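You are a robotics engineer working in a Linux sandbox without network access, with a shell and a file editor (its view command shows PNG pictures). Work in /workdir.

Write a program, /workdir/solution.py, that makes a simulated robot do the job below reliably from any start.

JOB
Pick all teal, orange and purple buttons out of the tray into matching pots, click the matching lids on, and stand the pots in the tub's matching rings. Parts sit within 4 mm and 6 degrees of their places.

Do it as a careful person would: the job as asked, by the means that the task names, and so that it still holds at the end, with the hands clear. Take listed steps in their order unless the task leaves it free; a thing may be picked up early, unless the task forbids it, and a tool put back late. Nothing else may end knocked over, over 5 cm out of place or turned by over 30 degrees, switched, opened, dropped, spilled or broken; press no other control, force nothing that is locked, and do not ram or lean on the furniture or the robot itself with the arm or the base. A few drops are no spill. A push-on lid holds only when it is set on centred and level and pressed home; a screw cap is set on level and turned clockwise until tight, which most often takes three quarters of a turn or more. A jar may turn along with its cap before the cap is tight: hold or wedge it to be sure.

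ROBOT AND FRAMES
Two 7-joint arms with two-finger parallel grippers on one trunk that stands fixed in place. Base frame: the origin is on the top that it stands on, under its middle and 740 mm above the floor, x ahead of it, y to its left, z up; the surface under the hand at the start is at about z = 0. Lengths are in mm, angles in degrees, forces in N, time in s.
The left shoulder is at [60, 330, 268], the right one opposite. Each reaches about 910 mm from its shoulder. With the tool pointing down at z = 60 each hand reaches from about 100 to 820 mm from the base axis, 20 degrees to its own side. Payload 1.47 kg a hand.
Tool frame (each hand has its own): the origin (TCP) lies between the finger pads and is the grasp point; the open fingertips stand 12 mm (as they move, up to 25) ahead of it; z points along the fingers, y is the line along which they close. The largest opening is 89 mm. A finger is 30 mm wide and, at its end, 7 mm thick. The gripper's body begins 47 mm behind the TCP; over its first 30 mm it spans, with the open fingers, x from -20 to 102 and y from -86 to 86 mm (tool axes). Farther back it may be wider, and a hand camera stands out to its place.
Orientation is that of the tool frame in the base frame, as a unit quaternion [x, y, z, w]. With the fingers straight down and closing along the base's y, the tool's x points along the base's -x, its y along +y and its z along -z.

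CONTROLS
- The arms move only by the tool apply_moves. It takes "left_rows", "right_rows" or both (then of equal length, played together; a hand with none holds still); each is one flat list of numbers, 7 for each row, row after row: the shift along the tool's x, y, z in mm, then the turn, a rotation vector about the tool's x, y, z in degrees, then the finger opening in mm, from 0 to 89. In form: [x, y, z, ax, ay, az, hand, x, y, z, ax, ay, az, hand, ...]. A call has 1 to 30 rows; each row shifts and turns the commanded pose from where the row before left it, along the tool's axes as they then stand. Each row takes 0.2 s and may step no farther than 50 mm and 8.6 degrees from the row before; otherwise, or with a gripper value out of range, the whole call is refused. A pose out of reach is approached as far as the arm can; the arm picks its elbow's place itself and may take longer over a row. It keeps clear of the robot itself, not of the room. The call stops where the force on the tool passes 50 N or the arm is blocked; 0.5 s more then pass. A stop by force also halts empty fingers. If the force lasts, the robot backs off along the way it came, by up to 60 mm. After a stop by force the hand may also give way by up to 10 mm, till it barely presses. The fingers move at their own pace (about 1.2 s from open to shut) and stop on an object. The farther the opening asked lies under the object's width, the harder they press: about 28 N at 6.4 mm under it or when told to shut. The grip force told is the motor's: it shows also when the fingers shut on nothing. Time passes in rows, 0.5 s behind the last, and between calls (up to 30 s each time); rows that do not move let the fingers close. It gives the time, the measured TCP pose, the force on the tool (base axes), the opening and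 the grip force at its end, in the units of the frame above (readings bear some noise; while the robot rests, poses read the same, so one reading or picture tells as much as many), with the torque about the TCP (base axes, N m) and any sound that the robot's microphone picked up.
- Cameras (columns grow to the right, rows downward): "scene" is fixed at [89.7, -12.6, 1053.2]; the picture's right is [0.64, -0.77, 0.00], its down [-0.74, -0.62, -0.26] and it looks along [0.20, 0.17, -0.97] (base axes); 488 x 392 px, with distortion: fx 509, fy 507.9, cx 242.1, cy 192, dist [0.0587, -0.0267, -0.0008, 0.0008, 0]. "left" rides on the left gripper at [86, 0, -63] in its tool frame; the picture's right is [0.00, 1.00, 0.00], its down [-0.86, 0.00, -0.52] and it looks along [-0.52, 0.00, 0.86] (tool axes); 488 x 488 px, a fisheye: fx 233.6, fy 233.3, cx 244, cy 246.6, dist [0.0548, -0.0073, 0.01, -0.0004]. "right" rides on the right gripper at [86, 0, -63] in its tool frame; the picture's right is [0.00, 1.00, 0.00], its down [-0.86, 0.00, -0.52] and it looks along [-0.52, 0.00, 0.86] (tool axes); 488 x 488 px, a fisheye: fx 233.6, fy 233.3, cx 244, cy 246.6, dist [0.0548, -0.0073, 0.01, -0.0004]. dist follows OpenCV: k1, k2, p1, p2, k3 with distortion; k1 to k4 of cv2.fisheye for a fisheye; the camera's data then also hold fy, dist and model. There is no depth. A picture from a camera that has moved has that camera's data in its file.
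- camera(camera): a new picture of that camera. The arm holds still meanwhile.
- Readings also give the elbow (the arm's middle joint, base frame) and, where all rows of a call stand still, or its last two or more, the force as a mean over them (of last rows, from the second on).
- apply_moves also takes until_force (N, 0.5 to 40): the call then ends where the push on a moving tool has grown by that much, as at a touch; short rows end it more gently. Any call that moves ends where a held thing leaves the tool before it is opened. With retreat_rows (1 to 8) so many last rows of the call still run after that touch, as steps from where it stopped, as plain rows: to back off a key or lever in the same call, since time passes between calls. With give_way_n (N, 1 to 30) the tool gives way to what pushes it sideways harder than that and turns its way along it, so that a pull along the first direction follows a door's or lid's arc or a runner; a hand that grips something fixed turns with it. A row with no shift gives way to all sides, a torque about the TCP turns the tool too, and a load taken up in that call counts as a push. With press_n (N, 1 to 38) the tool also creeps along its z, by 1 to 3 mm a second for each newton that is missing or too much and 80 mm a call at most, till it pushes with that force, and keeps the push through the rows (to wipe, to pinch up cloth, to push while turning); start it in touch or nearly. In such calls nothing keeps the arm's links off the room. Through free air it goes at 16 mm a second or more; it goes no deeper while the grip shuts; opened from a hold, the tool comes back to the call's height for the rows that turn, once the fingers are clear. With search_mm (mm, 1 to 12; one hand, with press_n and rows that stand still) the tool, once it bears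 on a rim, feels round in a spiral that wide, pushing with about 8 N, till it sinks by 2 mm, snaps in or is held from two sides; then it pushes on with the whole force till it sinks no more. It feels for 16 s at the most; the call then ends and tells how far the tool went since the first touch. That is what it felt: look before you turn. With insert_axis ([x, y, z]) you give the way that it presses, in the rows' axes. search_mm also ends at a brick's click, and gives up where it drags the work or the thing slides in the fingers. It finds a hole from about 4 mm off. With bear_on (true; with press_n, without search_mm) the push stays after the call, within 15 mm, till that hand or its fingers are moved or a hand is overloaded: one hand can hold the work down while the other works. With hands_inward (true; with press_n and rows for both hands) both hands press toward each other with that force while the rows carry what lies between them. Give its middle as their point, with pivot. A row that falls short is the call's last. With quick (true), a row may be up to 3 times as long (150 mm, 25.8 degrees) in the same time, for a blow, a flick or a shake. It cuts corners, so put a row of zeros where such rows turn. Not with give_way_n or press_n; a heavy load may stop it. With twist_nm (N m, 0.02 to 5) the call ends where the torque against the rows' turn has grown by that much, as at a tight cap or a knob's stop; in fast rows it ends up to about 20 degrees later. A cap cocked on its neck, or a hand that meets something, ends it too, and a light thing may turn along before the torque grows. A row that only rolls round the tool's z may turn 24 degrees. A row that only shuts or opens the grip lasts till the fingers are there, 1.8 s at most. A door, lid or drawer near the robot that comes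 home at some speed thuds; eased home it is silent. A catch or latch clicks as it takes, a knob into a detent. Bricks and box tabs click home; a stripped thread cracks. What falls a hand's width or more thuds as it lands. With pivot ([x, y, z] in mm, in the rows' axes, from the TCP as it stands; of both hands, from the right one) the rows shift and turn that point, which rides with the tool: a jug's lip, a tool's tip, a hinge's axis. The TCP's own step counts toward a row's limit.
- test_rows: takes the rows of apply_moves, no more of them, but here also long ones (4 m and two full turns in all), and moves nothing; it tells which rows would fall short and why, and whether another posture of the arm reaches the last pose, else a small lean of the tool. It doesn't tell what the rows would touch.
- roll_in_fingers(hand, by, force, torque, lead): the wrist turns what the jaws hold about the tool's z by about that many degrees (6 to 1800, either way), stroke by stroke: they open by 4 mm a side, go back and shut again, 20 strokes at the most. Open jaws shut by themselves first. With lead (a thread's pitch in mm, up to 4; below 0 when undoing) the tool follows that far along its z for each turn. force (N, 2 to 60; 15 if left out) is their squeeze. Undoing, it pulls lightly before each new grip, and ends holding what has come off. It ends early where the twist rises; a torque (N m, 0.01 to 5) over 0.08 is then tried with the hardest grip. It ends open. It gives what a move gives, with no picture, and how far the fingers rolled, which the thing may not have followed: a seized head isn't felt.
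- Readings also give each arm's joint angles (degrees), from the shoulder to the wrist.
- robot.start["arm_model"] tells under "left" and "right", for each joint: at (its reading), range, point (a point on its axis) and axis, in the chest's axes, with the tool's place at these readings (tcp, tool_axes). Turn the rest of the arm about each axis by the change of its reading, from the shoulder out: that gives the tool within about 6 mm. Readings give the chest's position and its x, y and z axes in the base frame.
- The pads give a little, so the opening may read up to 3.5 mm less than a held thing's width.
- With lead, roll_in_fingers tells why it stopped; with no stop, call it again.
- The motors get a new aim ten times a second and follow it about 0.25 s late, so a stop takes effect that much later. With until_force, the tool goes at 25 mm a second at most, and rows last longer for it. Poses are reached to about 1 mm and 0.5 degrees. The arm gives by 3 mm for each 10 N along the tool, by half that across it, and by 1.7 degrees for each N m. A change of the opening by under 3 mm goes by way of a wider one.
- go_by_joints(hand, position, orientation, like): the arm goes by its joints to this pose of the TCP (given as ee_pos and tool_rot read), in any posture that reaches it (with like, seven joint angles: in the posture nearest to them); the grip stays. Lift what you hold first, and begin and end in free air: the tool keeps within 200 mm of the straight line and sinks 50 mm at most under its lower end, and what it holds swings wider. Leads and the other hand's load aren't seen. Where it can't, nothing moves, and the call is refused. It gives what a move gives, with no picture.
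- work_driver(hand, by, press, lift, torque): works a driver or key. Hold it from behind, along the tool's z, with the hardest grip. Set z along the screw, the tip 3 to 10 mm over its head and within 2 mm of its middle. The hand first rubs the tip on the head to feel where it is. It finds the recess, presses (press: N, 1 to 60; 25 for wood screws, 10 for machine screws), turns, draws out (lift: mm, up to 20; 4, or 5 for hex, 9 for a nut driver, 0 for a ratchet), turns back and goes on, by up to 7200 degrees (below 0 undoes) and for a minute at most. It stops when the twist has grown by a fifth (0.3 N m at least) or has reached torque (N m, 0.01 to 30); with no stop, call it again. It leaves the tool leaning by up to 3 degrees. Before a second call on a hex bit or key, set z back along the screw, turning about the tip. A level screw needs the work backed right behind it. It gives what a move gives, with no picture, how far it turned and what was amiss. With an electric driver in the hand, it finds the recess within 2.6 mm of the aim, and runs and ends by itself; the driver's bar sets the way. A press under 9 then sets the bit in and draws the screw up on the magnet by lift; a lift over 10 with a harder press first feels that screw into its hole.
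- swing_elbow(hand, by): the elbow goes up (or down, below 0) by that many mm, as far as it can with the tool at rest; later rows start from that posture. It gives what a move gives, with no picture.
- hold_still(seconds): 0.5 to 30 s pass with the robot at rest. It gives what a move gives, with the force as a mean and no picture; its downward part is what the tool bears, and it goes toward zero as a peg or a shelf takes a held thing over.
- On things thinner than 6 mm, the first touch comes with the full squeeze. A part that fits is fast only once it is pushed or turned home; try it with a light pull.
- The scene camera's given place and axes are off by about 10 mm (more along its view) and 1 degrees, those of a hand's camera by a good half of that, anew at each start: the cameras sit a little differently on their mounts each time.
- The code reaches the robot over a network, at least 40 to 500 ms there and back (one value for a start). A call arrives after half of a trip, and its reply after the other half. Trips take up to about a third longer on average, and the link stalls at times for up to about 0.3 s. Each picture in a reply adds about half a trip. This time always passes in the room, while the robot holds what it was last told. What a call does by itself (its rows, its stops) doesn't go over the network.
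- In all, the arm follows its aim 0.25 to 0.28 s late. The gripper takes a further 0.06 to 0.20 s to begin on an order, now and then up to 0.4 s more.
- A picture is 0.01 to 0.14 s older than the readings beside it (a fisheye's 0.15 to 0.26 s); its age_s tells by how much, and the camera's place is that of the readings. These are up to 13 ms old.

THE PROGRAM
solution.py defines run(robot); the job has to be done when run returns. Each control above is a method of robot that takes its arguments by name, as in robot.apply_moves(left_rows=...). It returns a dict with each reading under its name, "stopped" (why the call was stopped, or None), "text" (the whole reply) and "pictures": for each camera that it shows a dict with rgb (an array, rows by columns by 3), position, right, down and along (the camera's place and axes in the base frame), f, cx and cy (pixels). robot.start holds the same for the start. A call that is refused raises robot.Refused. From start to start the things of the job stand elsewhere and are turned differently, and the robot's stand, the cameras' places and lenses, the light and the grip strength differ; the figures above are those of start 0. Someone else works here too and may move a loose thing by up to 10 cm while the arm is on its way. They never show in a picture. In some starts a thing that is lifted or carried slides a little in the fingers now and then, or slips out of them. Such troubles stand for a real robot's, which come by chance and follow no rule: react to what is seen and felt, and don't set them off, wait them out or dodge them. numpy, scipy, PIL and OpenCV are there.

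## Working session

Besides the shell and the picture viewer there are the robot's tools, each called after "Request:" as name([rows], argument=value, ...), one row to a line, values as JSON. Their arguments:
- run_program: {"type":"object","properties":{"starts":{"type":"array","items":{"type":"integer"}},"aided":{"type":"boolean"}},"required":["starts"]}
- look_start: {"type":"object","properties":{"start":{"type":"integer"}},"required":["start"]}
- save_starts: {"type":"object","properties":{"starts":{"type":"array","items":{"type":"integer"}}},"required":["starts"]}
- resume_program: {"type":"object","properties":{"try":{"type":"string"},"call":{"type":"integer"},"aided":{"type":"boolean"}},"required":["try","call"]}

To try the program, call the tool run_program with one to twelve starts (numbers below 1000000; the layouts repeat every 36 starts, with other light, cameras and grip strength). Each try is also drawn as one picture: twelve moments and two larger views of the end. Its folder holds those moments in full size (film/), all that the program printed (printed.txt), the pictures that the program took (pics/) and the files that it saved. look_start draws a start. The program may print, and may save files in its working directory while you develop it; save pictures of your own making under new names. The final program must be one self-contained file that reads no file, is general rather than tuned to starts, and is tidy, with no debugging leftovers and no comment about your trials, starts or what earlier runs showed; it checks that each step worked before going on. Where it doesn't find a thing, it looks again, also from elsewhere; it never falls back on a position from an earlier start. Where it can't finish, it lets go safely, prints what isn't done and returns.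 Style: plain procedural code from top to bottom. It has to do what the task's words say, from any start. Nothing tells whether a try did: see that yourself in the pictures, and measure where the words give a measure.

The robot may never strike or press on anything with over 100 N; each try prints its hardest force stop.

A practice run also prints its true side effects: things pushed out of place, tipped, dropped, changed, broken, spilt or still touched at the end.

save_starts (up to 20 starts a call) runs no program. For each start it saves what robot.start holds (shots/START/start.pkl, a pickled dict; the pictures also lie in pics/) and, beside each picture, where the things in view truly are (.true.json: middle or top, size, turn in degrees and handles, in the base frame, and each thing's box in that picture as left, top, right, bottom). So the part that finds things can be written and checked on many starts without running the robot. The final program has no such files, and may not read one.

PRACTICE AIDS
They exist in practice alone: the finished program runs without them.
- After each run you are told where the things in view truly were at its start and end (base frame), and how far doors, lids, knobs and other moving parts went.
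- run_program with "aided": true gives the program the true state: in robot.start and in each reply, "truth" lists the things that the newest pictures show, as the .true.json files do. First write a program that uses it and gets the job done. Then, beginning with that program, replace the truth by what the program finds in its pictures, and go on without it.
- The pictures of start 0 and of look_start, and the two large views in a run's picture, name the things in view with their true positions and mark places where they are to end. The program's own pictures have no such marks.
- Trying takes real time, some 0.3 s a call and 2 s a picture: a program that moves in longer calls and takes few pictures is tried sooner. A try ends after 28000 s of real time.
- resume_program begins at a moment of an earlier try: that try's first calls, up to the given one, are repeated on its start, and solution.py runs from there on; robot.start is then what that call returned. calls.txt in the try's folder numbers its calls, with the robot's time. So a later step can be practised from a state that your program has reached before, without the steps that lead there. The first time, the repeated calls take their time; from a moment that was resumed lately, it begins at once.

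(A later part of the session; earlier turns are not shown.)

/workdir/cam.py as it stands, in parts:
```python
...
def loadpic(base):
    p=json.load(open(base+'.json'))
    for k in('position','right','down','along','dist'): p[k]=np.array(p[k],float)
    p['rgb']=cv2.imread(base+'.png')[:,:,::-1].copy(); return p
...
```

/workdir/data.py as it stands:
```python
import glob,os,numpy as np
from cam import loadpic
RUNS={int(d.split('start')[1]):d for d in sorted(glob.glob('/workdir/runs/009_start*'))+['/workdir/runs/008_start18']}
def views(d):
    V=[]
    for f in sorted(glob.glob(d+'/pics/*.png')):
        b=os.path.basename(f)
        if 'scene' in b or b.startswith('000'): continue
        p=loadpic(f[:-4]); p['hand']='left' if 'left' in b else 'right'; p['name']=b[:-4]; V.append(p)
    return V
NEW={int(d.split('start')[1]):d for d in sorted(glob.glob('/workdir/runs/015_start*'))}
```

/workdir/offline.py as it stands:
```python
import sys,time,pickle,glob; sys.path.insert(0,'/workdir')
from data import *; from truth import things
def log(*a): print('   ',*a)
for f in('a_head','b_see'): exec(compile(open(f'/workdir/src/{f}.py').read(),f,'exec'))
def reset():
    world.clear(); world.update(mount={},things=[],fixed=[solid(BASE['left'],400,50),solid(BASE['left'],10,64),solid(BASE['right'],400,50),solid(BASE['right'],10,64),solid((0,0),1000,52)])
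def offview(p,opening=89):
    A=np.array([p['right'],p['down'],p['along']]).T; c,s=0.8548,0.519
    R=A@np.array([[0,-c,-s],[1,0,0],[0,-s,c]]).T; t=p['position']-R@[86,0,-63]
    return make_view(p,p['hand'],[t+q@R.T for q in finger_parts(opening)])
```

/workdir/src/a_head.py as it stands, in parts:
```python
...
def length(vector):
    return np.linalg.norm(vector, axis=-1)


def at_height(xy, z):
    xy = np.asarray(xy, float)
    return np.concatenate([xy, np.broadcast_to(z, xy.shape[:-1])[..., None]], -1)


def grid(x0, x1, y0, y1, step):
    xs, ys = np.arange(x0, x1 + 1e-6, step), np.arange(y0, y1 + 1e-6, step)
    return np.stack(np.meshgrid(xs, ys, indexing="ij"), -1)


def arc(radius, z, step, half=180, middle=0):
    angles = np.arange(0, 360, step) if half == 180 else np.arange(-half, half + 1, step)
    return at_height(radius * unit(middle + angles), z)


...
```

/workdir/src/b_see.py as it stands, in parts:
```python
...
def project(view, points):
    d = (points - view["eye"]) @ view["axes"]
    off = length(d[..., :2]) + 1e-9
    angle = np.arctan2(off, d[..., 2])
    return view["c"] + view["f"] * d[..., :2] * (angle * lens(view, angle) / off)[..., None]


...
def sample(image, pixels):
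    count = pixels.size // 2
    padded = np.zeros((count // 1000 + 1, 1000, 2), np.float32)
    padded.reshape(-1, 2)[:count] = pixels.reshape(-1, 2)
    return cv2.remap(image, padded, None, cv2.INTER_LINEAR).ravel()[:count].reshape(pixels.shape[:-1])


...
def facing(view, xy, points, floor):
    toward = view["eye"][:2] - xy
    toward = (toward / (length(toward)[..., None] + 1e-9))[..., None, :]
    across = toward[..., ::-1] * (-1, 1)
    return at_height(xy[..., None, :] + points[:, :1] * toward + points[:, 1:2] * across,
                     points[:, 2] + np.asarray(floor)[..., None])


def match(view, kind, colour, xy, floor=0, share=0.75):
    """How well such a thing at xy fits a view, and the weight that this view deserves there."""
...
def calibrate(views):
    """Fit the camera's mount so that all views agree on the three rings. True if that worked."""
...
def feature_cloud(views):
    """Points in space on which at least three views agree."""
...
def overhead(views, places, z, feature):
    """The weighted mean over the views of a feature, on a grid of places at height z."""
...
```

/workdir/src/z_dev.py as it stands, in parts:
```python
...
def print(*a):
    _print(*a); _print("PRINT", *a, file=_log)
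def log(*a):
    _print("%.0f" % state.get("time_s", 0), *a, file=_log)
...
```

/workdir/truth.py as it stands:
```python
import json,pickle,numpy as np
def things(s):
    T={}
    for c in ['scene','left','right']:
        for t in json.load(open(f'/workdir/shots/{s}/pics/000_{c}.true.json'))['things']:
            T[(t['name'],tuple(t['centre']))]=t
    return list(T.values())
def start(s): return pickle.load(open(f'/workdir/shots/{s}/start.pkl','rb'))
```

```bash
cd /workdir && cat > lg.sh <<'E'
#!/bin/bash
# lg.sh run t0 t1 [width]
awk -v a=$2 -v b=$3 '{if($1 ~ /^[0-9]+$/) t=$1} t>=a && t<=b' /workdir/runs/$1/log.txt | sed "s/  */ /g; s/{'until_force': \([0-9]\)}/uf\1/; s/the force on the tool changed by as much as was asked.*/TOUCH/; s/, / /g" | cut -c1-${4:-170}
E
chmod +x lg.sh; ./lg.sh 017_start26 0 950 150 | grep -v '^[0-9]* \. \|thing .* button\|thing .* lid' | awk '$1<100 || $1>490 || /PRINT/' | head -90
```

```text
13 SURVEY 1
64 calibrate left [-2.7 -0.5 4.4 0.7 -0.5 -0.9] misfit 0.16 22
64 panel 733 turn 0 slope 0.58 foot 523 -198 247
64 board [345. 445.] [104. 208.] 90
64 tray [290.5 120.5] (np.float32(0.08478487) np.float64(0.0))
64 thing teal pot [370. 341.] 0.60 err [ 0.6 -0.4]
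64 thing orange pot [540. 290.] 0.99 err [-0.7 0.6]
64 thing purple pot [288. 312.] 0.82 err [0.3 0.1]
64 PICK teal button [477. -47.]
85 over [477. -47. 26. 225. 0.] twist -93.0 room 13.8 margin 58.0
85 locate pic 16 teal button fit 1.00 share 0.74 shift [ 0.1 -0.7] ERR prior [1.2 0.4] best [-0.5 -0.2] found [ 1.3 -0.3] z 7.0 tilt 0
99 over [377. 348. 71. 270. 0.] twist -93.0 room 28.0 margin 58.0
99 locate pic 17 teal pot fit 0.30 share 0.55 shift [-0.4 0.4] ERR prior [ 0.4 -0.6] best [-0.6 -1.6] found [-0.1 -0.2] z 21.0 tilt 0
PRINT Looking again: the teal pot is not where it was
PRINT Looking again: the teal pot is not where it was
PRINT Looking again: the teal pot is not where it was
492 locate pic 79 orange pot fit 0.93 share 1.00 shift [ 0.1 -0.4] ERR prior [0.2 1. ] best [0.2 0.5] found [0.3 0.6] z 21.0 tilt 0
492 PICK orange button [154. 323.]
495 refused [[158.0 316.0 100.0 120.0 40.0]] left hand would fall short: row 7 8 9 10 (row 7: the arm would meet the robot's body; short by 16.0 mm an
495 refused [[158.0 316.0 116.0 120.0 40.0] [158.0 316.0 100.0 120.0 40.0]] left hand would fall short: row 7 8 9 10 11 12 (row 7: the arm would meet 
495 refused [[158.0 330.0 100.0 240.0 40.0]] left hand would fall short: row 7 8 9 10 (row 7: the arm would meet the robot's body; short by 18.0 mm an
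495 refused [[158.0 330.0 116.0 240.0 40.0] [158.0 330.0 100.0 240.0 40.0]] left hand would fall short: row 7 8 9 10 11 12 (row 7: the arm would meet 
495 refused [[158.0 319.0 100.0 315.0 -35.0]] left hand would fall short: row 5 6 7 8 (row 5: the arm would meet the robot's body; short by 19.0 mm an
495 refused [[158.0 319.0 116.0 315.0 -35.0] [158.0 319.0 100.0 315.0 -35.0]] left hand would fall short: row 5 6 7 8 9 10 (row 5: the arm would meet 
495 refused [[156.0 326.0 100.0 45.0 -30.0]] left hand would fall short: row 5 6 7 8 (row 5: the arm would meet the robot's body; short by 22.0 mm and
495 refused [[156.0 326.0 116.0 45.0 -30.0] [156.0 326.0 100.0 45.0 -30.0]] left hand would fall short: row 5 6 7 8 9 10 (row 5: the arm would meet th
PRINT Looking again: there is no free way for the hand
500 SURVEY 5
555 thing teal pot [370. 342.] 0.67 err [-0.4 0.1]
555 thing orange pot [480. 297.] 0.91 err [-0.7 0.1]
555 thing purple pot [288. 312.] 0.81 err [0.1 0.1]
555 PICK purple button [191. -53.]
566 over [191. -53. 26. 195. 0.] twist -94.0 room 20.2 margin 57.0
566 locate pic 95 purple button fit 1.00 share 1.00 shift [0.6 1. ] ERR prior [-0.1 -1. ] best [-0.6 0.2] found [ 0.5 -0. ] z 7.0 tilt 0
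580 over [296. 320. 70. 270. 0.] twist -88.0 room 23.5 margin 60.0
580 locate pic 96 purple pot fit 0.43 share 0.93 shift [0.9 0.5] ERR prior [-0.1 -0.1] best [0.9 0.4] found [0.8 0.4] z 21.0 tilt 0
585 locate pic 97 purple pot fit 0.45 share 0.96 shift [-0.2 0.2] ERR prior [0.8 0.4] best [0.8 0.4] found [0.6 0.6] z 21.0 tilt 0
585 PICK purple button [ 236. -119.]
590 over [ 236. -119. 26. 210. 0.] twist -81.0 room 24.4 margin 70.0
590 locate pic 98 purple button fit 1.00 share 0.82 shift [1.1 1. ] ERR prior [-0.1 0. ] best [-1. -0.1] found [1. 1.] z 7.0 tilt 0
603 over [280. 318. 72. 270. 0.] twist -87.0 room 34.1 margin 45.0
603 locate pic 99 purple pot fit 0.53 share 0.92 shift [ 0. -0.1] ERR prior [0.8 0.4] best [0.8 0.4] found [0.8 0.3] z 21.0 tilt 0
609 locate pic 100 purple pot fit 0.36 share 0.88 shift [-0.4 0.4] ERR prior [ 0.8 -0.7] best [ 0.5 -0.7] found [ 0.4 -0.3] z 21.0 tilt 0
609 PICK purple button [202. 156.]
612 over [202. 156. 26. 270. 0.] twist -39.0 room 3.6 margin 48.0
612 locate pic 101 purple button fit 0.91 share 0.59 shift [1.1 1.2] ERR prior [ 0.7 -1.6] best [-1. 1.1] found [ 1.8 -0.5] z 7.0 tilt 0
630 over [280. 304. 74. 315. 0.] twist -38.0 room 33.1 margin 46.0
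630 locate pic 102 purple pot fit 0.43 share 0.53 shift [-0.3 -0.4] ERR prior [1.1 0. ] best [ 0.8 -0.3] found [ 0.8 -0.4] z 21.0 tilt 0
636 locate pic 103 purple pot fit 0.34 share 0.47 shift [0.4 0.1] ERR prior [ 0.8 -0.4] best [-11. 0.8] found [ 1.2 -0.2] z 21.0 tilt 0
PRINT Looking again: the purple pot is not where it was
638 SURVEY 6
694 thing teal pot [691. 616.] 0.38 err [321.2 274.5]
694 PICK teal pot [691. 616.]
PRINT Looking again: the arm was stopped: stopped in row 12 (left hand): the force on the tool passed its limit at 50 N (the readings are from after t
704 SURVEY 7
764 thing orange pot [581. 673.] 0.37 err [ 99.7 376.1]
764 thing purple pot [288. 312.] 0.38 err [0.9 0.1]
PRINT Looking again: the teal pot is not to be seen
764 SURVEY 8
PRINT Looking again: the orange pot is not to be seen
821 SURVEY 9
882 thing orange pot [578. 669.] 0.39 err [ 97. 372.3]
882 thing purple pot [653. 639.] 0.37 err [366.1 327.4]
PRINT Looking again: the teal pot is not to be seen
882 SURVEY 10
942 thing orange pot [579. 670.] 0.35 err [ 98.1 372.5]
942 thing purple pot [287. 312.] 0.36 err [0.4 0.2]
PRINT Looking again: the teal pot is not to be seen
```

```bash
cd /workdir && cat > crop.py <<'E'
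import sys,glob,cv2,numpy as np
# crop.py run half cx cy cols idx...
F=sorted(glob.glob(f'/workdir/runs/{sys.argv[1]}/pics/*_left.png'),key=lambda f:int(f.split('/')[-1].split('_')[0])); h,cx,cy,cols=map(int,sys.argv[2:6]); ims=[]
for i in sys.argv[6:]:
    im=cv2.resize(cv2.imread(F[int(i)])[cy-h:cy+h,cx-h:cx+h],(400,400),interpolation=cv2.INTER_CUBIC); cv2.putText(im,i,(3,15),0,0.5,(0,0,255),1); ims.append(im)
while len(ims)%cols: ims.append(ims[0]*0)
cv2.imwrite('/workdir/tmp/m2.png',np.vstack([np.hstack(ims[i:i+cols]) for i in range(0,len(ims),cols)]))
E
python3 crop.py 017_start26 80 244 230 4 17 79 100 103 && cp tmp/m2.png tmp/m3.png && python3 crop.py 017_start26 244 244 244 4 1 2 3 4 && python3 -c "
import cv2,numpy as np
cv2.imwrite('tmp/m2.png',np.vstack([cv2.imread('tmp/m3.png'),cv2.imread('tmp/m2.png')]))"
```

```text
(no output)
```

View /workdir/tmp/m2.png

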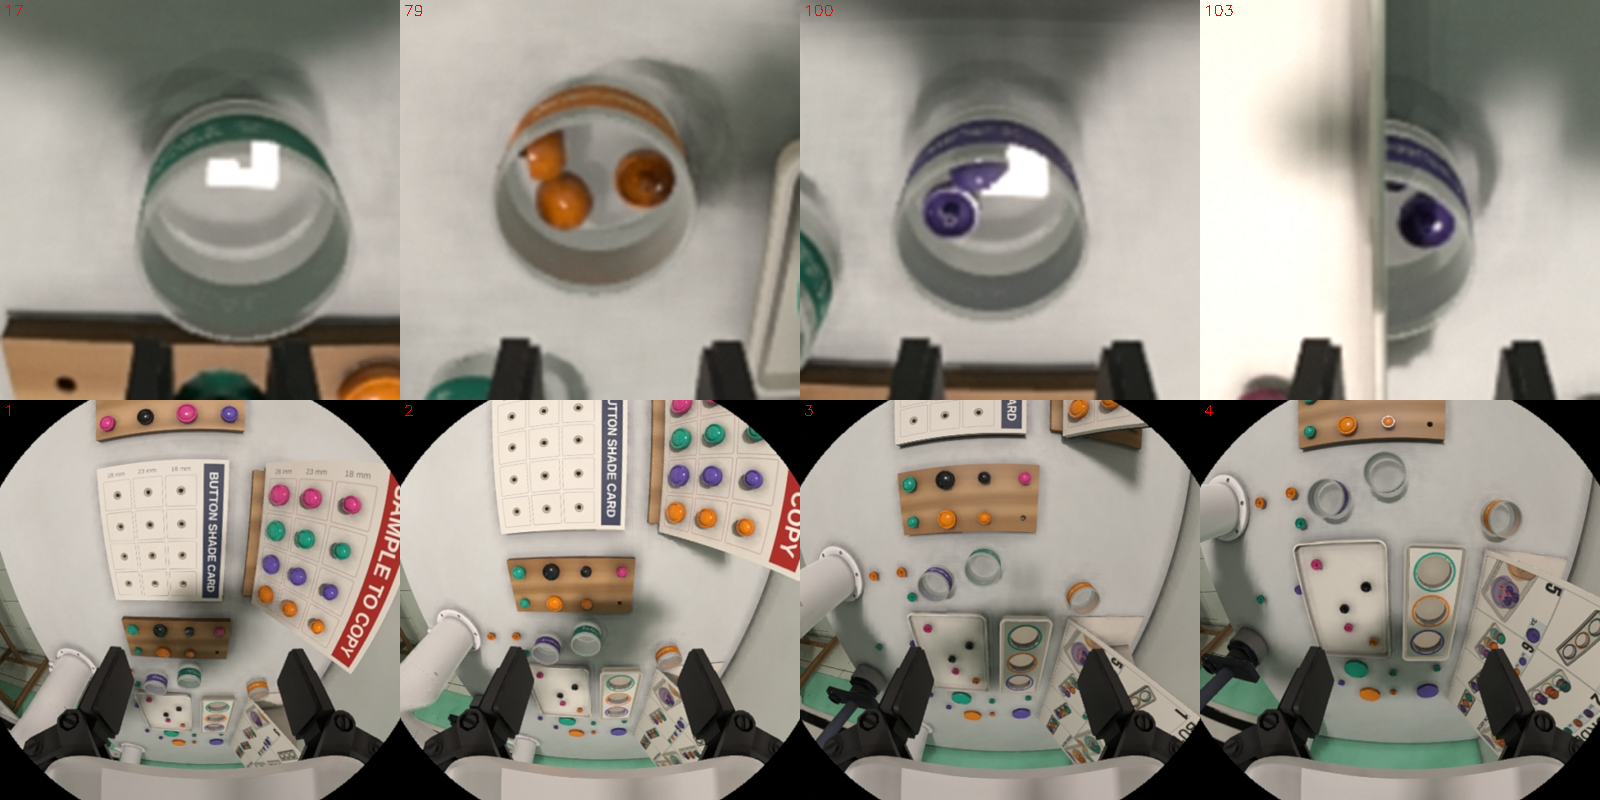

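```bash
cd /workdir && ./lg.sh 017_start26 606 640 170; python3 crop.py 017_start26 244 244 244 4 101 102 103 107
```

```text
606 . l 8 uf3 [280.7 316.5 71.5 -89.8 0.0] w 18.9 Fz 0.8 [-6 -37 13 177 13 39 -95] 
608 . l 1 [280.9 316.5 71.7 -89.8 0.2] w 29.5 Fz -0.9 [-6 -37 13 177 13 39 -95] 
609 . l 3 [280.3 315.4 117.5 270.0 0.1] w 29.5 Fz 0.1 [-7 -46 13 172 12 54 -95] 
609 locate pic 100 purple pot fit 0.36 share 0.88 shift [-0.4 0.4] ERR prior [ 0.8 -0.7] best [ 0.5 -0.7] found [ 0.4 -0.3] z 21.0 tilt 0
609 PICK purple button [202. 156.]
612 . l 6 [204.5 157.3 94.5 270.0 -0.2] w 31.5 Fz 1.0 [19 -47 39 172 35 53 -65] 
612 over [202. 156. 26. 270. 0.] twist -39.0 room 3.6 margin 48.0
612 locate pic 101 purple button fit 0.91 share 0.59 shift [1.1 1.2] ERR prior [ 0.7 -1.6] best [-1. 1.1] found [ 1.8 -0.5] z 7.0 tilt 0
616 . l 6 uf4 [197.9 154.5 47.1 270.0 -0.2] w 31.5 Fz -0.5 [27 -31 35 176 31 34 -58] 
617 . l 3 uf4 [200.2 154.9 44.8 -90.0 0.3] w 31.5 Fz -0.1 [27 -30 34 176 32 32 -59] 
620 . l 9 uf3 [201.4 155.1 28.7 269.9 0.1] w 31.5 Fz 0.3 [26 -23 35 176 32 26 -59] stopped in row 9 (left hand): TOUCH
626 . l 1 [201.5 155.1 29.1 269.9 0.1] w 21.2 Fz 2.3 [26 -23 35 176 32 26 -59] 
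627 . l 4 [199.6 155.8 85.9 270.0 0.0] w 21.2 Fz -1.8 [28 -42 30 174 28 47 -58] 
630 . l 8 [281.7 304.1 106.1 -45.0 0.2] w 21.2 Fz -1.7 [-7 -44 17 173 16 50 -50] 
630 over [280. 304. 74. 315. 0.] twist -38.0 room 33.1 margin 46.0
630 locate pic 102 purple pot fit 0.43 share 0.53 shift [-0.3 -0.4] ERR prior [1.1 0. ] best [ 0.8 -0.3] found [ 0.8 -0.4] z 21.0 tilt 0
633 . l 9 uf3 [281.5 303.7 71.5 -45.0 0.0] w 21.2 Fz -0.6 [-6 -36 19 176 17 40 -49] 
635 . l 1 [281.4 303.7 72.6 -45.0 0.0] w 29.9 Fz 0.9 [-6 -37 19 176 17 40 -49] 
636 . l 3 [280.1 304.0 115.6 -45.0 0.0] w 29.9 Fz 0.0 [-7 -46 16 173 15 53 -49] 
636 locate pic 103 purple pot fit 0.34 share 0.47 shift [0.4 0.1] ERR prior [ 0.8 -0.4] best [-11. 0.8] found [ 1.2 -0.2] z 21.0 tilt 0
PRINT Looking again: the purple pot is not where it was
638 . l 2 [279.9 303.7 129.9 -45.0 0.0] w 29.9 Fz -1.1 [-8 -49 17 171 15 57 -50] 
638 SURVEY 6
```

View /workdir/tmp/m2.png

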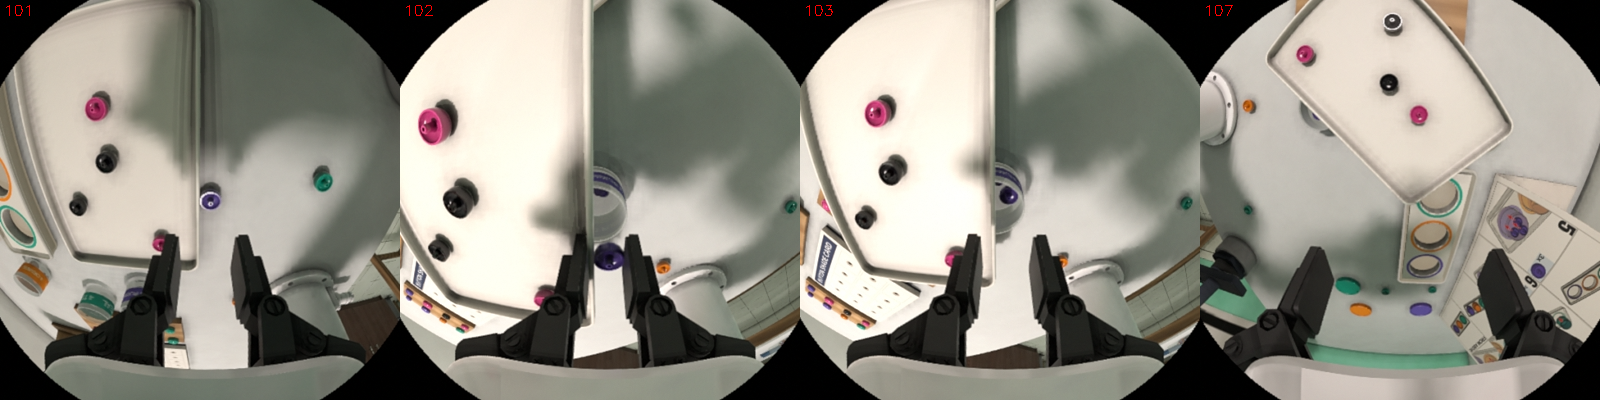

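```bash
cd /workdir && for r in 017_start7 017_start16; do echo == $r; grep -B7 'PRINT.*met some' runs/$r/log.txt | sed "s/  */ /g; s/{'until_force': \([0-9]\)}/uf\1/; s/the force on the tool changed by as much as was asked.*/TOUCH/; s/, / /g" | grep 'over\|locate\|TOUCH' | cut -c1-150 | head -12; grep -B3 'PRINT.*no free' runs/$r/log.txt | grep 'PICK' | head -4; grep ' tray' runs/$r/log.txt; done; grep -A17 'PICK purple button \[149' runs/017_start16/log.txt | head -18 | sed 's/left hand would fall short://; s/  */ /g' | cut -c1-210 | sed -n '2~2p'; grep refused runs/017_start2/log.txt | cut -c1-250
```

```text
== 017_start7
187 over [344. 124. 30. 0. 0.] twist 36.0 room 1.0 margin 115.0
187 locate pic 37 teal button fit 1.00 share 0.74 shift [1. 1.1] ERR prior [-0.5 -0.5] best [-1.2 0.5] found [0.4 0.5] z 11.0 tilt 0
192 . l 9 uf3 [345.7 123.1 40.8 0.0 -0.1] w 31.9 Fz 1.3 [-29 1 64 153 -2 26 37] stopped in row 6 (left hand): TOUCH
312 locate pic 61 orange pot fit 0.85 share 0.99 shift [ 0.7 -0.1] ERR prior [-0.2 0.6] best [0.5 0.5] found [0.5 0.5] z 21.0 tilt 0
316 over [249. 252. 26. 285. 0.] twist -53.0 room 18.2 margin 29.0
316 locate pic 62 orange button fit 1.00 share 1.00 shift [-0.3 0.3] ERR prior [ 0.7 -0.1] best [-0.9 0.3] found [0.4 0.2] z 7.0 tilt 0
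512 over [346. 123. 30. 0. 0.] twist 36.0 room 1.0 margin 115.0
512 locate pic 102 teal button fit 1.00 share 0.65 shift [-1.8 1.4] ERR prior [ 0.7 -0.5] best [-1.2 0.6] found [-1.1 1. ] z 11.0 tilt 0
518 . l 9 uf3 [344.3 122.0 40.6 0.1 0.3] w 32.1 Fz 0.3 [-31 1 67 153 -3 26 39] stopped in row 6 (left hand): TOUCH
600 over [345. 123. 30. 0. 0.] twist 36.0 room 0.8 margin 115.0
600 locate pic 121 teal button fit 1.00 share 0.68 shift [-0.2 1.6] ERR prior [-0.3 -0.3] best [-0.6 0.6] found [-0.5 1.3] z 11.0 tilt 0
605 . l 9 uf3 [345.8 121.1 40.9 -0.0 0.2] w 32.2 Fz 0.5 [30 0 5 153 0 25 36] stopped in row 5 (left hand): TOUCH
122 PICK teal button [345. 124.]
452 PICK teal button [345. 123.]
717 PICK teal button [347. 123.]
772 PICK teal button [347. 122.]
61 tray [290.5  20. ] (np.float32(0.08558697), np.float64(0.0))
== 017_start16
246 locate pic 36 orange pot fit 0.95 share 1.00 shift [0.1 0.1] ERR prior [-0.6 0.8] best [-0.6 0.8] found [-0.5 0.9] z 21.0 tilt 0
250 over [157. 152. 26. 30. 0.] twist 91.0 room 24.2 margin 27.0
250 locate pic 37 orange button fit 1.00 share 1.00 shift [-0.2 -0.1] ERR prior [-0. 0.8] best [-0.9 0.7] found [-0.2 0.7] z 7.0 tilt 0
341 over [156. 272. 30. 345. -20.] twist 16.0 room 9.8 margin 3.0
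341 locate pic 56 purple button fit 1.00 share 1.00 shift [-0.5 0.4] ERR prior [0.5 1.2] best [-1. 1.5] found [-0. 1.6] z 7.0 tilt 0
63 tray [290.5 120.5] (np.float32(0.0805076), np.float64(0.0))
405 . l joints [240.2, 488.4, 198.9, -85.9, 0.2] w 88.5 Fz 0.0 [-8, -54, -28, 158, -23, 73, -104] 
405 refused [[200.0, 462.0, 150.0, -38.0, -17.0], [153.0, 314.0, 100.0, 315.0, -35.0]] row 6, 7, 8, 9, 10 (row 6: the arm would meet the robot's body; short by 21.0 mm and 2.0 degrees; no clear posture reaches 
406 refused [[200.0, 462.0, 150.0, -38.0, -15.0], [151.0, 316.0, 100.0, 315.0, -30.0]] row 6, 7, 8, 9, 10 (row 6: the arm would meet the robot's body; short by 22.0 mm and 2.0 degrees; no clear posture reaches 
408 . l joints [240.2, 488.4, 199.0, -85.9, 0.2] w 88.5 Fz -0.3 [-8, -54, -28, 158, -23, 73, -104] 
408 refused [[254.0, 462.0, 150.0, -54.0, -17.0], [152.0, 313.0, 100.0, 300.0, -35.0]] row 6, 7, 8, 9 (row 6: the arm would meet the robot's body; short by 57.0 mm and 13.0 degrees; no clear posture reaches the
410 refused [[153.0, 325.0, 100.0, 240.0, 40.0]] row 3, 4, 5, 6, 7 (row 3: the arm would meet the robot's body; short by 23.0 mm and 6.0 degrees; no clear posture reaches the last pose from here)
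PRINT Looking again: there is no free way for the hand
411 . l joints [240.2, 488.4, 199.0, -85.9, 0.2] w 88.5 Fz -0.4 [-8, -54, -28, 158, -23, 73, -104] 
420 . l 4 [400.1, 499.1, 238.5, 90.1, -0.2] w 88.5 Fz -0.3 [-23, -17, -2, 133, 0, 64, 64] 
390 refused [[202.0, -343.0, 93.0, 225.0, 0.0]] left hand would fall short: row 7, 8, 9, 10, 11 (row 7: the arm would meet the other arm; short by 7.0 mm and 0.0 degrees; another posture of the arm reaches the last pose)
390 refused [[202.0, -343.0, 111.0, 225.0, 0.0], [202.0, -343.0, 93.0, 225.0, 0.0]] left hand would fall short: row 7, 8, 9, 10, 11, 12, 13 (row 7: the arm would meet the other arm; short by 7.0 mm and 0.0 degrees; another posture of the arm reaches 
467 refused [[308.0, -240.0, 84.0, -28.0, 20.0], [199.0, 158.0, 81.0, 0.0, 20.0]] left hand would fall short: row 12 (row 12: the arm would meet the robot's body; short by 41.0 mm and 0.0 degrees; another posture of the arm reaches the last pose)
467 refused [[362.0, -240.0, 84.0, -24.0, 20.0], [199.0, 158.0, 81.0, 0.0, 20.0]] left hand would fall short: row 12 (row 12: the arm would meet the robot's body; short by 42.0 mm and 0.0 degrees; another posture of the arm reaches the last pose)
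```

```bash
cd /workdir && ./lg.sh 017_start7 313 323 330 | grep -v locate; ./lg.sh 017_start16 248 257 330| grep -v locate;  ./lg.sh 017_start16 338 349 330| grep -v locate; python3 - <<'E'
from truth import *
n=0
for s in range(36):
    T=things(s); t=[x for x in T if 'tray' in x['name']]
    if t: n+=1; last=t
print(n, last if n else None)
E
grep -l "picking tray" -r runs/*/pics/*.json runs/*/*.txt | head -3
```

```text
316 . l 16 [250.9 255.3 94.5 -75.0 0.0] w 31.6 Fz 0.4 [19 -48 2 178 2 49 -55] 
316 over [249. 252. 26. 285. 0.] twist -53.0 room 18.2 margin 29.0
320 . l 6 uf4 [249.6 253.1 45.6 -75.0 0.0] w 31.6 Fz -0.4 [9 -35 21 181 22 34 -66] 
322 . l 9 uf3 [249.4 252.0 42.1 -75.0 0.1] w 31.6 Fz 0.0 [8 -33 23 180 24 32 -67] 
PRINT Looking again: the fingers met something on their way to the orange button
250 . l 11 [156.5 155.8 97.1 29.9 -0.1] w 32.3 Fz -0.8 [37 -55 31 177 30 57 69] 
250 over [157. 152. 26. 30. 0.] twist 91.0 room 24.2 margin 27.0
254 . l 7 uf4 [158.4 150.4 44.7 29.9 -0.0] w 32.3 Fz 0.0 [47 -34 23 181 24 33 76] 
256 . l 9 uf3 [158.2 150.4 41.3 29.9 -0.0] w 32.3 Fz 0.5 [47 -33 23 181 24 32 76] 
PRINT Looking again: the fingers met something on their way to the orange button
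338 . l joints [299.1 337.1 117.4 45.0 0.3] w 30.0 Fz 0.3 [-38 -49 41 168 36 58 15] 
341 . l 10 [157.1 272.1 99.6 -14.9 -20.0] w 32.5 Fz -0.8 [-5 -60 35 175 28 83 -15] 
341 over [156. 272. 30. 345. -20.] twist 16.0 room 9.8 margin 3.0
345 . l 7 uf4 [155.8 271.0 50.2 -14.9 -20.1] w 32.5 Fz 0.2 [9 -43 23 181 21 62 -4] 
348 . l 10 uf3 [156.1 270.9 49.2 -15.0 -20.0] w 32.5 Fz -1.0 [9 -43 23 181 21 61 -4] 
PRINT Looking again: the fingers met something on their way to the purple button
0 None
```

```bash
cd /workdir && cat >> data.py <<'E'
def runviews(d,a,b):
    F=sorted(glob.glob(f'/workdir/runs/{d}/pics/*_left.png'),key=lambda f:int(f.split('/')[-1].split('_')[0])); V=[]
    for f in F[a:b+1]:
        p=loadpic(f[:-4]); p['hand']='left'; V.append(p)
    return V
E
cat > tmp/s.py <<'E'
exec(open('/workdir/offline.py').read())
ims=[]
for d in('016_start0','017_start2','017_start7','017_start16','017_start26'):
    reset(); V=[offview(p) for p in runviews(d,1,15)]; calibrate(V)
    G=grid(380,760,250,850,1.5)[::-1,::-1]
    g=overhead(V,G,8,lambda v,p:sample(v['grey'],p)); o=overhead(V,G,8,lambda v,p:sample(v['orange'],p))
    c=feature_cloud(V); c=c[(c[:,2]>15)]
    im=np.dstack([g]*3).astype(np.uint8); io=np.dstack([np.clip(o*400,0,255)]*3).astype(np.uint8); io[o>0.33]=(0,128,255)
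    for p in c:
        cv2.circle(im,(int((850-p[1])/1.5),int((760-p[0]+0.58*p[2])/1.5)),2,(0,0,255),-1)
    ims.append(np.vstack([im,io]))
cv2.imwrite('tmp/m2.png',np.hstack(ims))
E
python3 tmp/s.py
```

```text
    calibrate left [-2.4 -2.1  5.4 -0.3 -0.4 -0.2] misfit 0.12 22
    calibrate left [ 3.7  4.7 -1.5 -0.3  0.1 -0.2] misfit 0.12 21
    calibrate left [ 1.  -1.7  4.6  0.3  0.3  0.1] misfit 0.13 21
    calibrate left [ 1.1 -4.   4.   0.2  0.3  0.3] misfit 0.15 22
    calibrate left [-2.7 -0.5  4.4  0.7 -0.5 -0.9] misfit 0.16 22
```

View /workdir/tmp/m2.png

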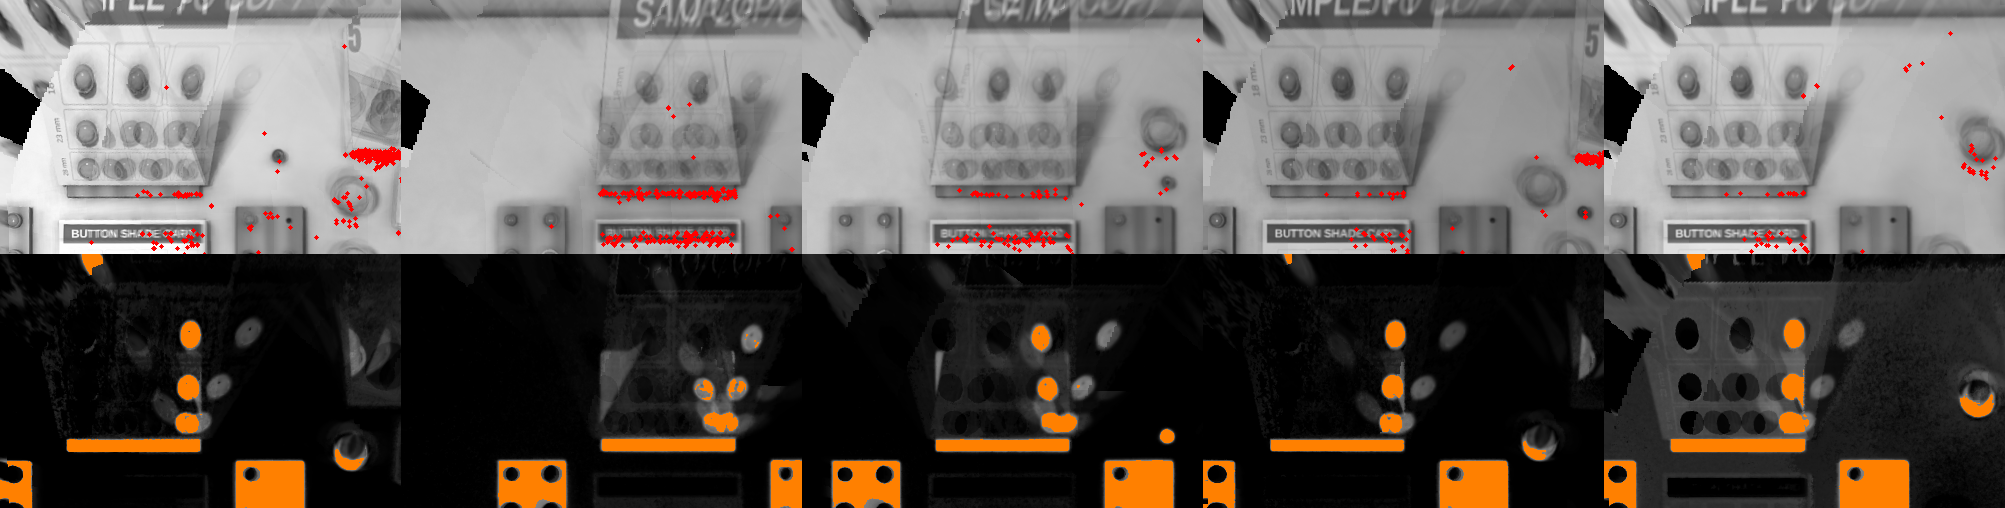

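```bash
cd /workdir && cat > tmp/s2.py <<'E'
exec(open('/workdir/offline.py').read())
def log(*a): pass
np.set_printoptions(linewidth=200,precision=2,suppress=True)
Z=np.arange(3,48,3); print(Z)
for d,s,idx in(('017_start26',26,[17,34,100]),('017_start2',2,[17,18])):
    reset(); V=[offview(p) for p in runviews(d,1,15)]; calibrate(V)
    if s==2:
        c=feature_cloud(V); c=c[(c[:,1]>330)&(c[:,1]<560)&(c[:,0]<440)&(c[:,0]>200)]; print('card z',[ (x,np.median(c[np.abs(c[:,0]-x)<25,2]).round()) for x in(260,310,360,410)],c.min(0).round(),c.max(0).round())
    for col in('teal','purple'):
        xy=np.array([t['centre'][:2] for t in things(s) if t['name']==col+' button pot'][0]); out=[]
        for v in V+[offview(runviews(d,i,i)[0],19) for i in idx]:
            if match(v,'pot',col,xy)[1]>0:
                sl=np.degrees(np.arctan2(length(v['eye'][:2]-xy),v['eye'][2]-31))
                out.append((round(sl),round(length(v['eye']-at_height(xy,20))),np.array([sample(v[col],project(v,facing(v,xy,arc(27,z,12,48),0))).mean() for z in Z]),match(v,'pot',col,xy)[0]))
        for o in sorted(out,key=lambda o:o[0])[::1 if s==26 else 2]: print(s,col[0],o[0],o[1],(o[2]*100).astype(int),'%.2f'%o[3])
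E
python3 tmp/s2.py
```

```text
[ 3  6  9 12 15 18 21 24 27 30 33 36 39 42 45]
26 t 25 304 [ 0  0  0  0  7 30 47 54 54 42 17  0  0  0  0] 0.39
26 t 26 306 [ 0  0  0  0  0  8 29 45 52 45 24  4  0  0  0] 0.25
26 t 29 162 [ 0  0  0  0  0 10 19 25 26 29  4  0  0  0  0] 0.10
26 t 30 160 [ 0  0  0  0  2 26 31 30 30 21  0  0  0  0  0] 0.16
26 t 43 368 [ 0  0  0  0 11 46 51 58 65 51  7  0  0  0  0] 0.49
26 t 44 210 [ 0  0  0  0  3 65 66 63 70 82 70  1  0  0  3] 0.94
26 t 45 386 [ 0  0  0  0  0 25 64 68 67 71 60 10  0  0  0] 0.69
26 t 54 457 [ 0  0  0  0 21 64 64 63 67 57  9  0  0  0  0] 0.67
26 t 56 483 [ 0  0  0  0  0 33 67 68 69 74 59  8  0  0  0] 0.79
26 p 29 176 [ 0  0  0  3 22 40 39 38 40 31 13  1  0  0  0] 0.36
26 p 32 332 [ 0  0  0  6 29 49 53 54 61 60 34  6  0  0  0] 0.73
26 p 34 334 [ 0  0  0  5 32 54 47 47 62 61 21  0  0  0  0] 0.71
26 p 38 351 [ 0  0  0  0 11 41 58 54 56 60 40  9  0  0  0] 0.73
26 p 38 174 [ 0  0  0  0 19 55 52 51 62 75 53 10  1  0  0] 0.82
26 p 38 176 [ 0  0  0  0 23 66 54 50 63 77 49  2  0  0  0] 0.91
26 p 48 402 [ 0  0  0  0 22 61 63 56 65 71 35  1  0  0  0] 0.94
26 p 53 447 [ 0  0  0  0  9 46 65 61 66 74 51 11  0  0  0] 0.90
26 p 57 492 [ 0  0  0  4 36 68 63 61 73 75 37  3  0  0  0] 0.97
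26 p 61 552 [ 0  0  0  0  6 38 62 58 58 65 54 18  1  0  0] 0.81
card z [(260, np.float64(14.0)), (310, np.float64(14.0)), (360, np.float64(14.0)), (410, np.float64(15.0))] [ 201.  336. -146.] [431. 551.  99.]
2 t 28 184 [ 0  0  0  5 32 56 63 66 69 62 33  4  0  0  0] 0.74
2 t 31 169 [ 0  0  0  4 36 60 66 70 73 68 37  8  0  0  0] 0.79
2 t 45 401 [ 0  0  0  3 30 64 72 72 76 75 44  8  0  0  0] 0.95
2 t 55 489 [ 0  0  0  1 28 67 73 70 70 73 44  7  0  0  0] 0.98
2 p 22 308 [ 0  0  0  4 13 30 45 50 50 45 27  8  0  0  0] 0.38
2 p 31 335 [ 0  0  0  8 30 52 56 59 63 50 20  1  0  0  0] 0.58
2 p 39 362 [ 0  0  0  4 30 64 73 71 75 77 52 15  1  0  0] 0.95
2 p 51 440 [ 0  0  0  0 21 63 79 70 70 81 61 17  0  0  0] 0.98
2 p 59 548 [ 0  0  0  1 23 63 78 71 74 84 66 24  1  0  0] 1.00
```

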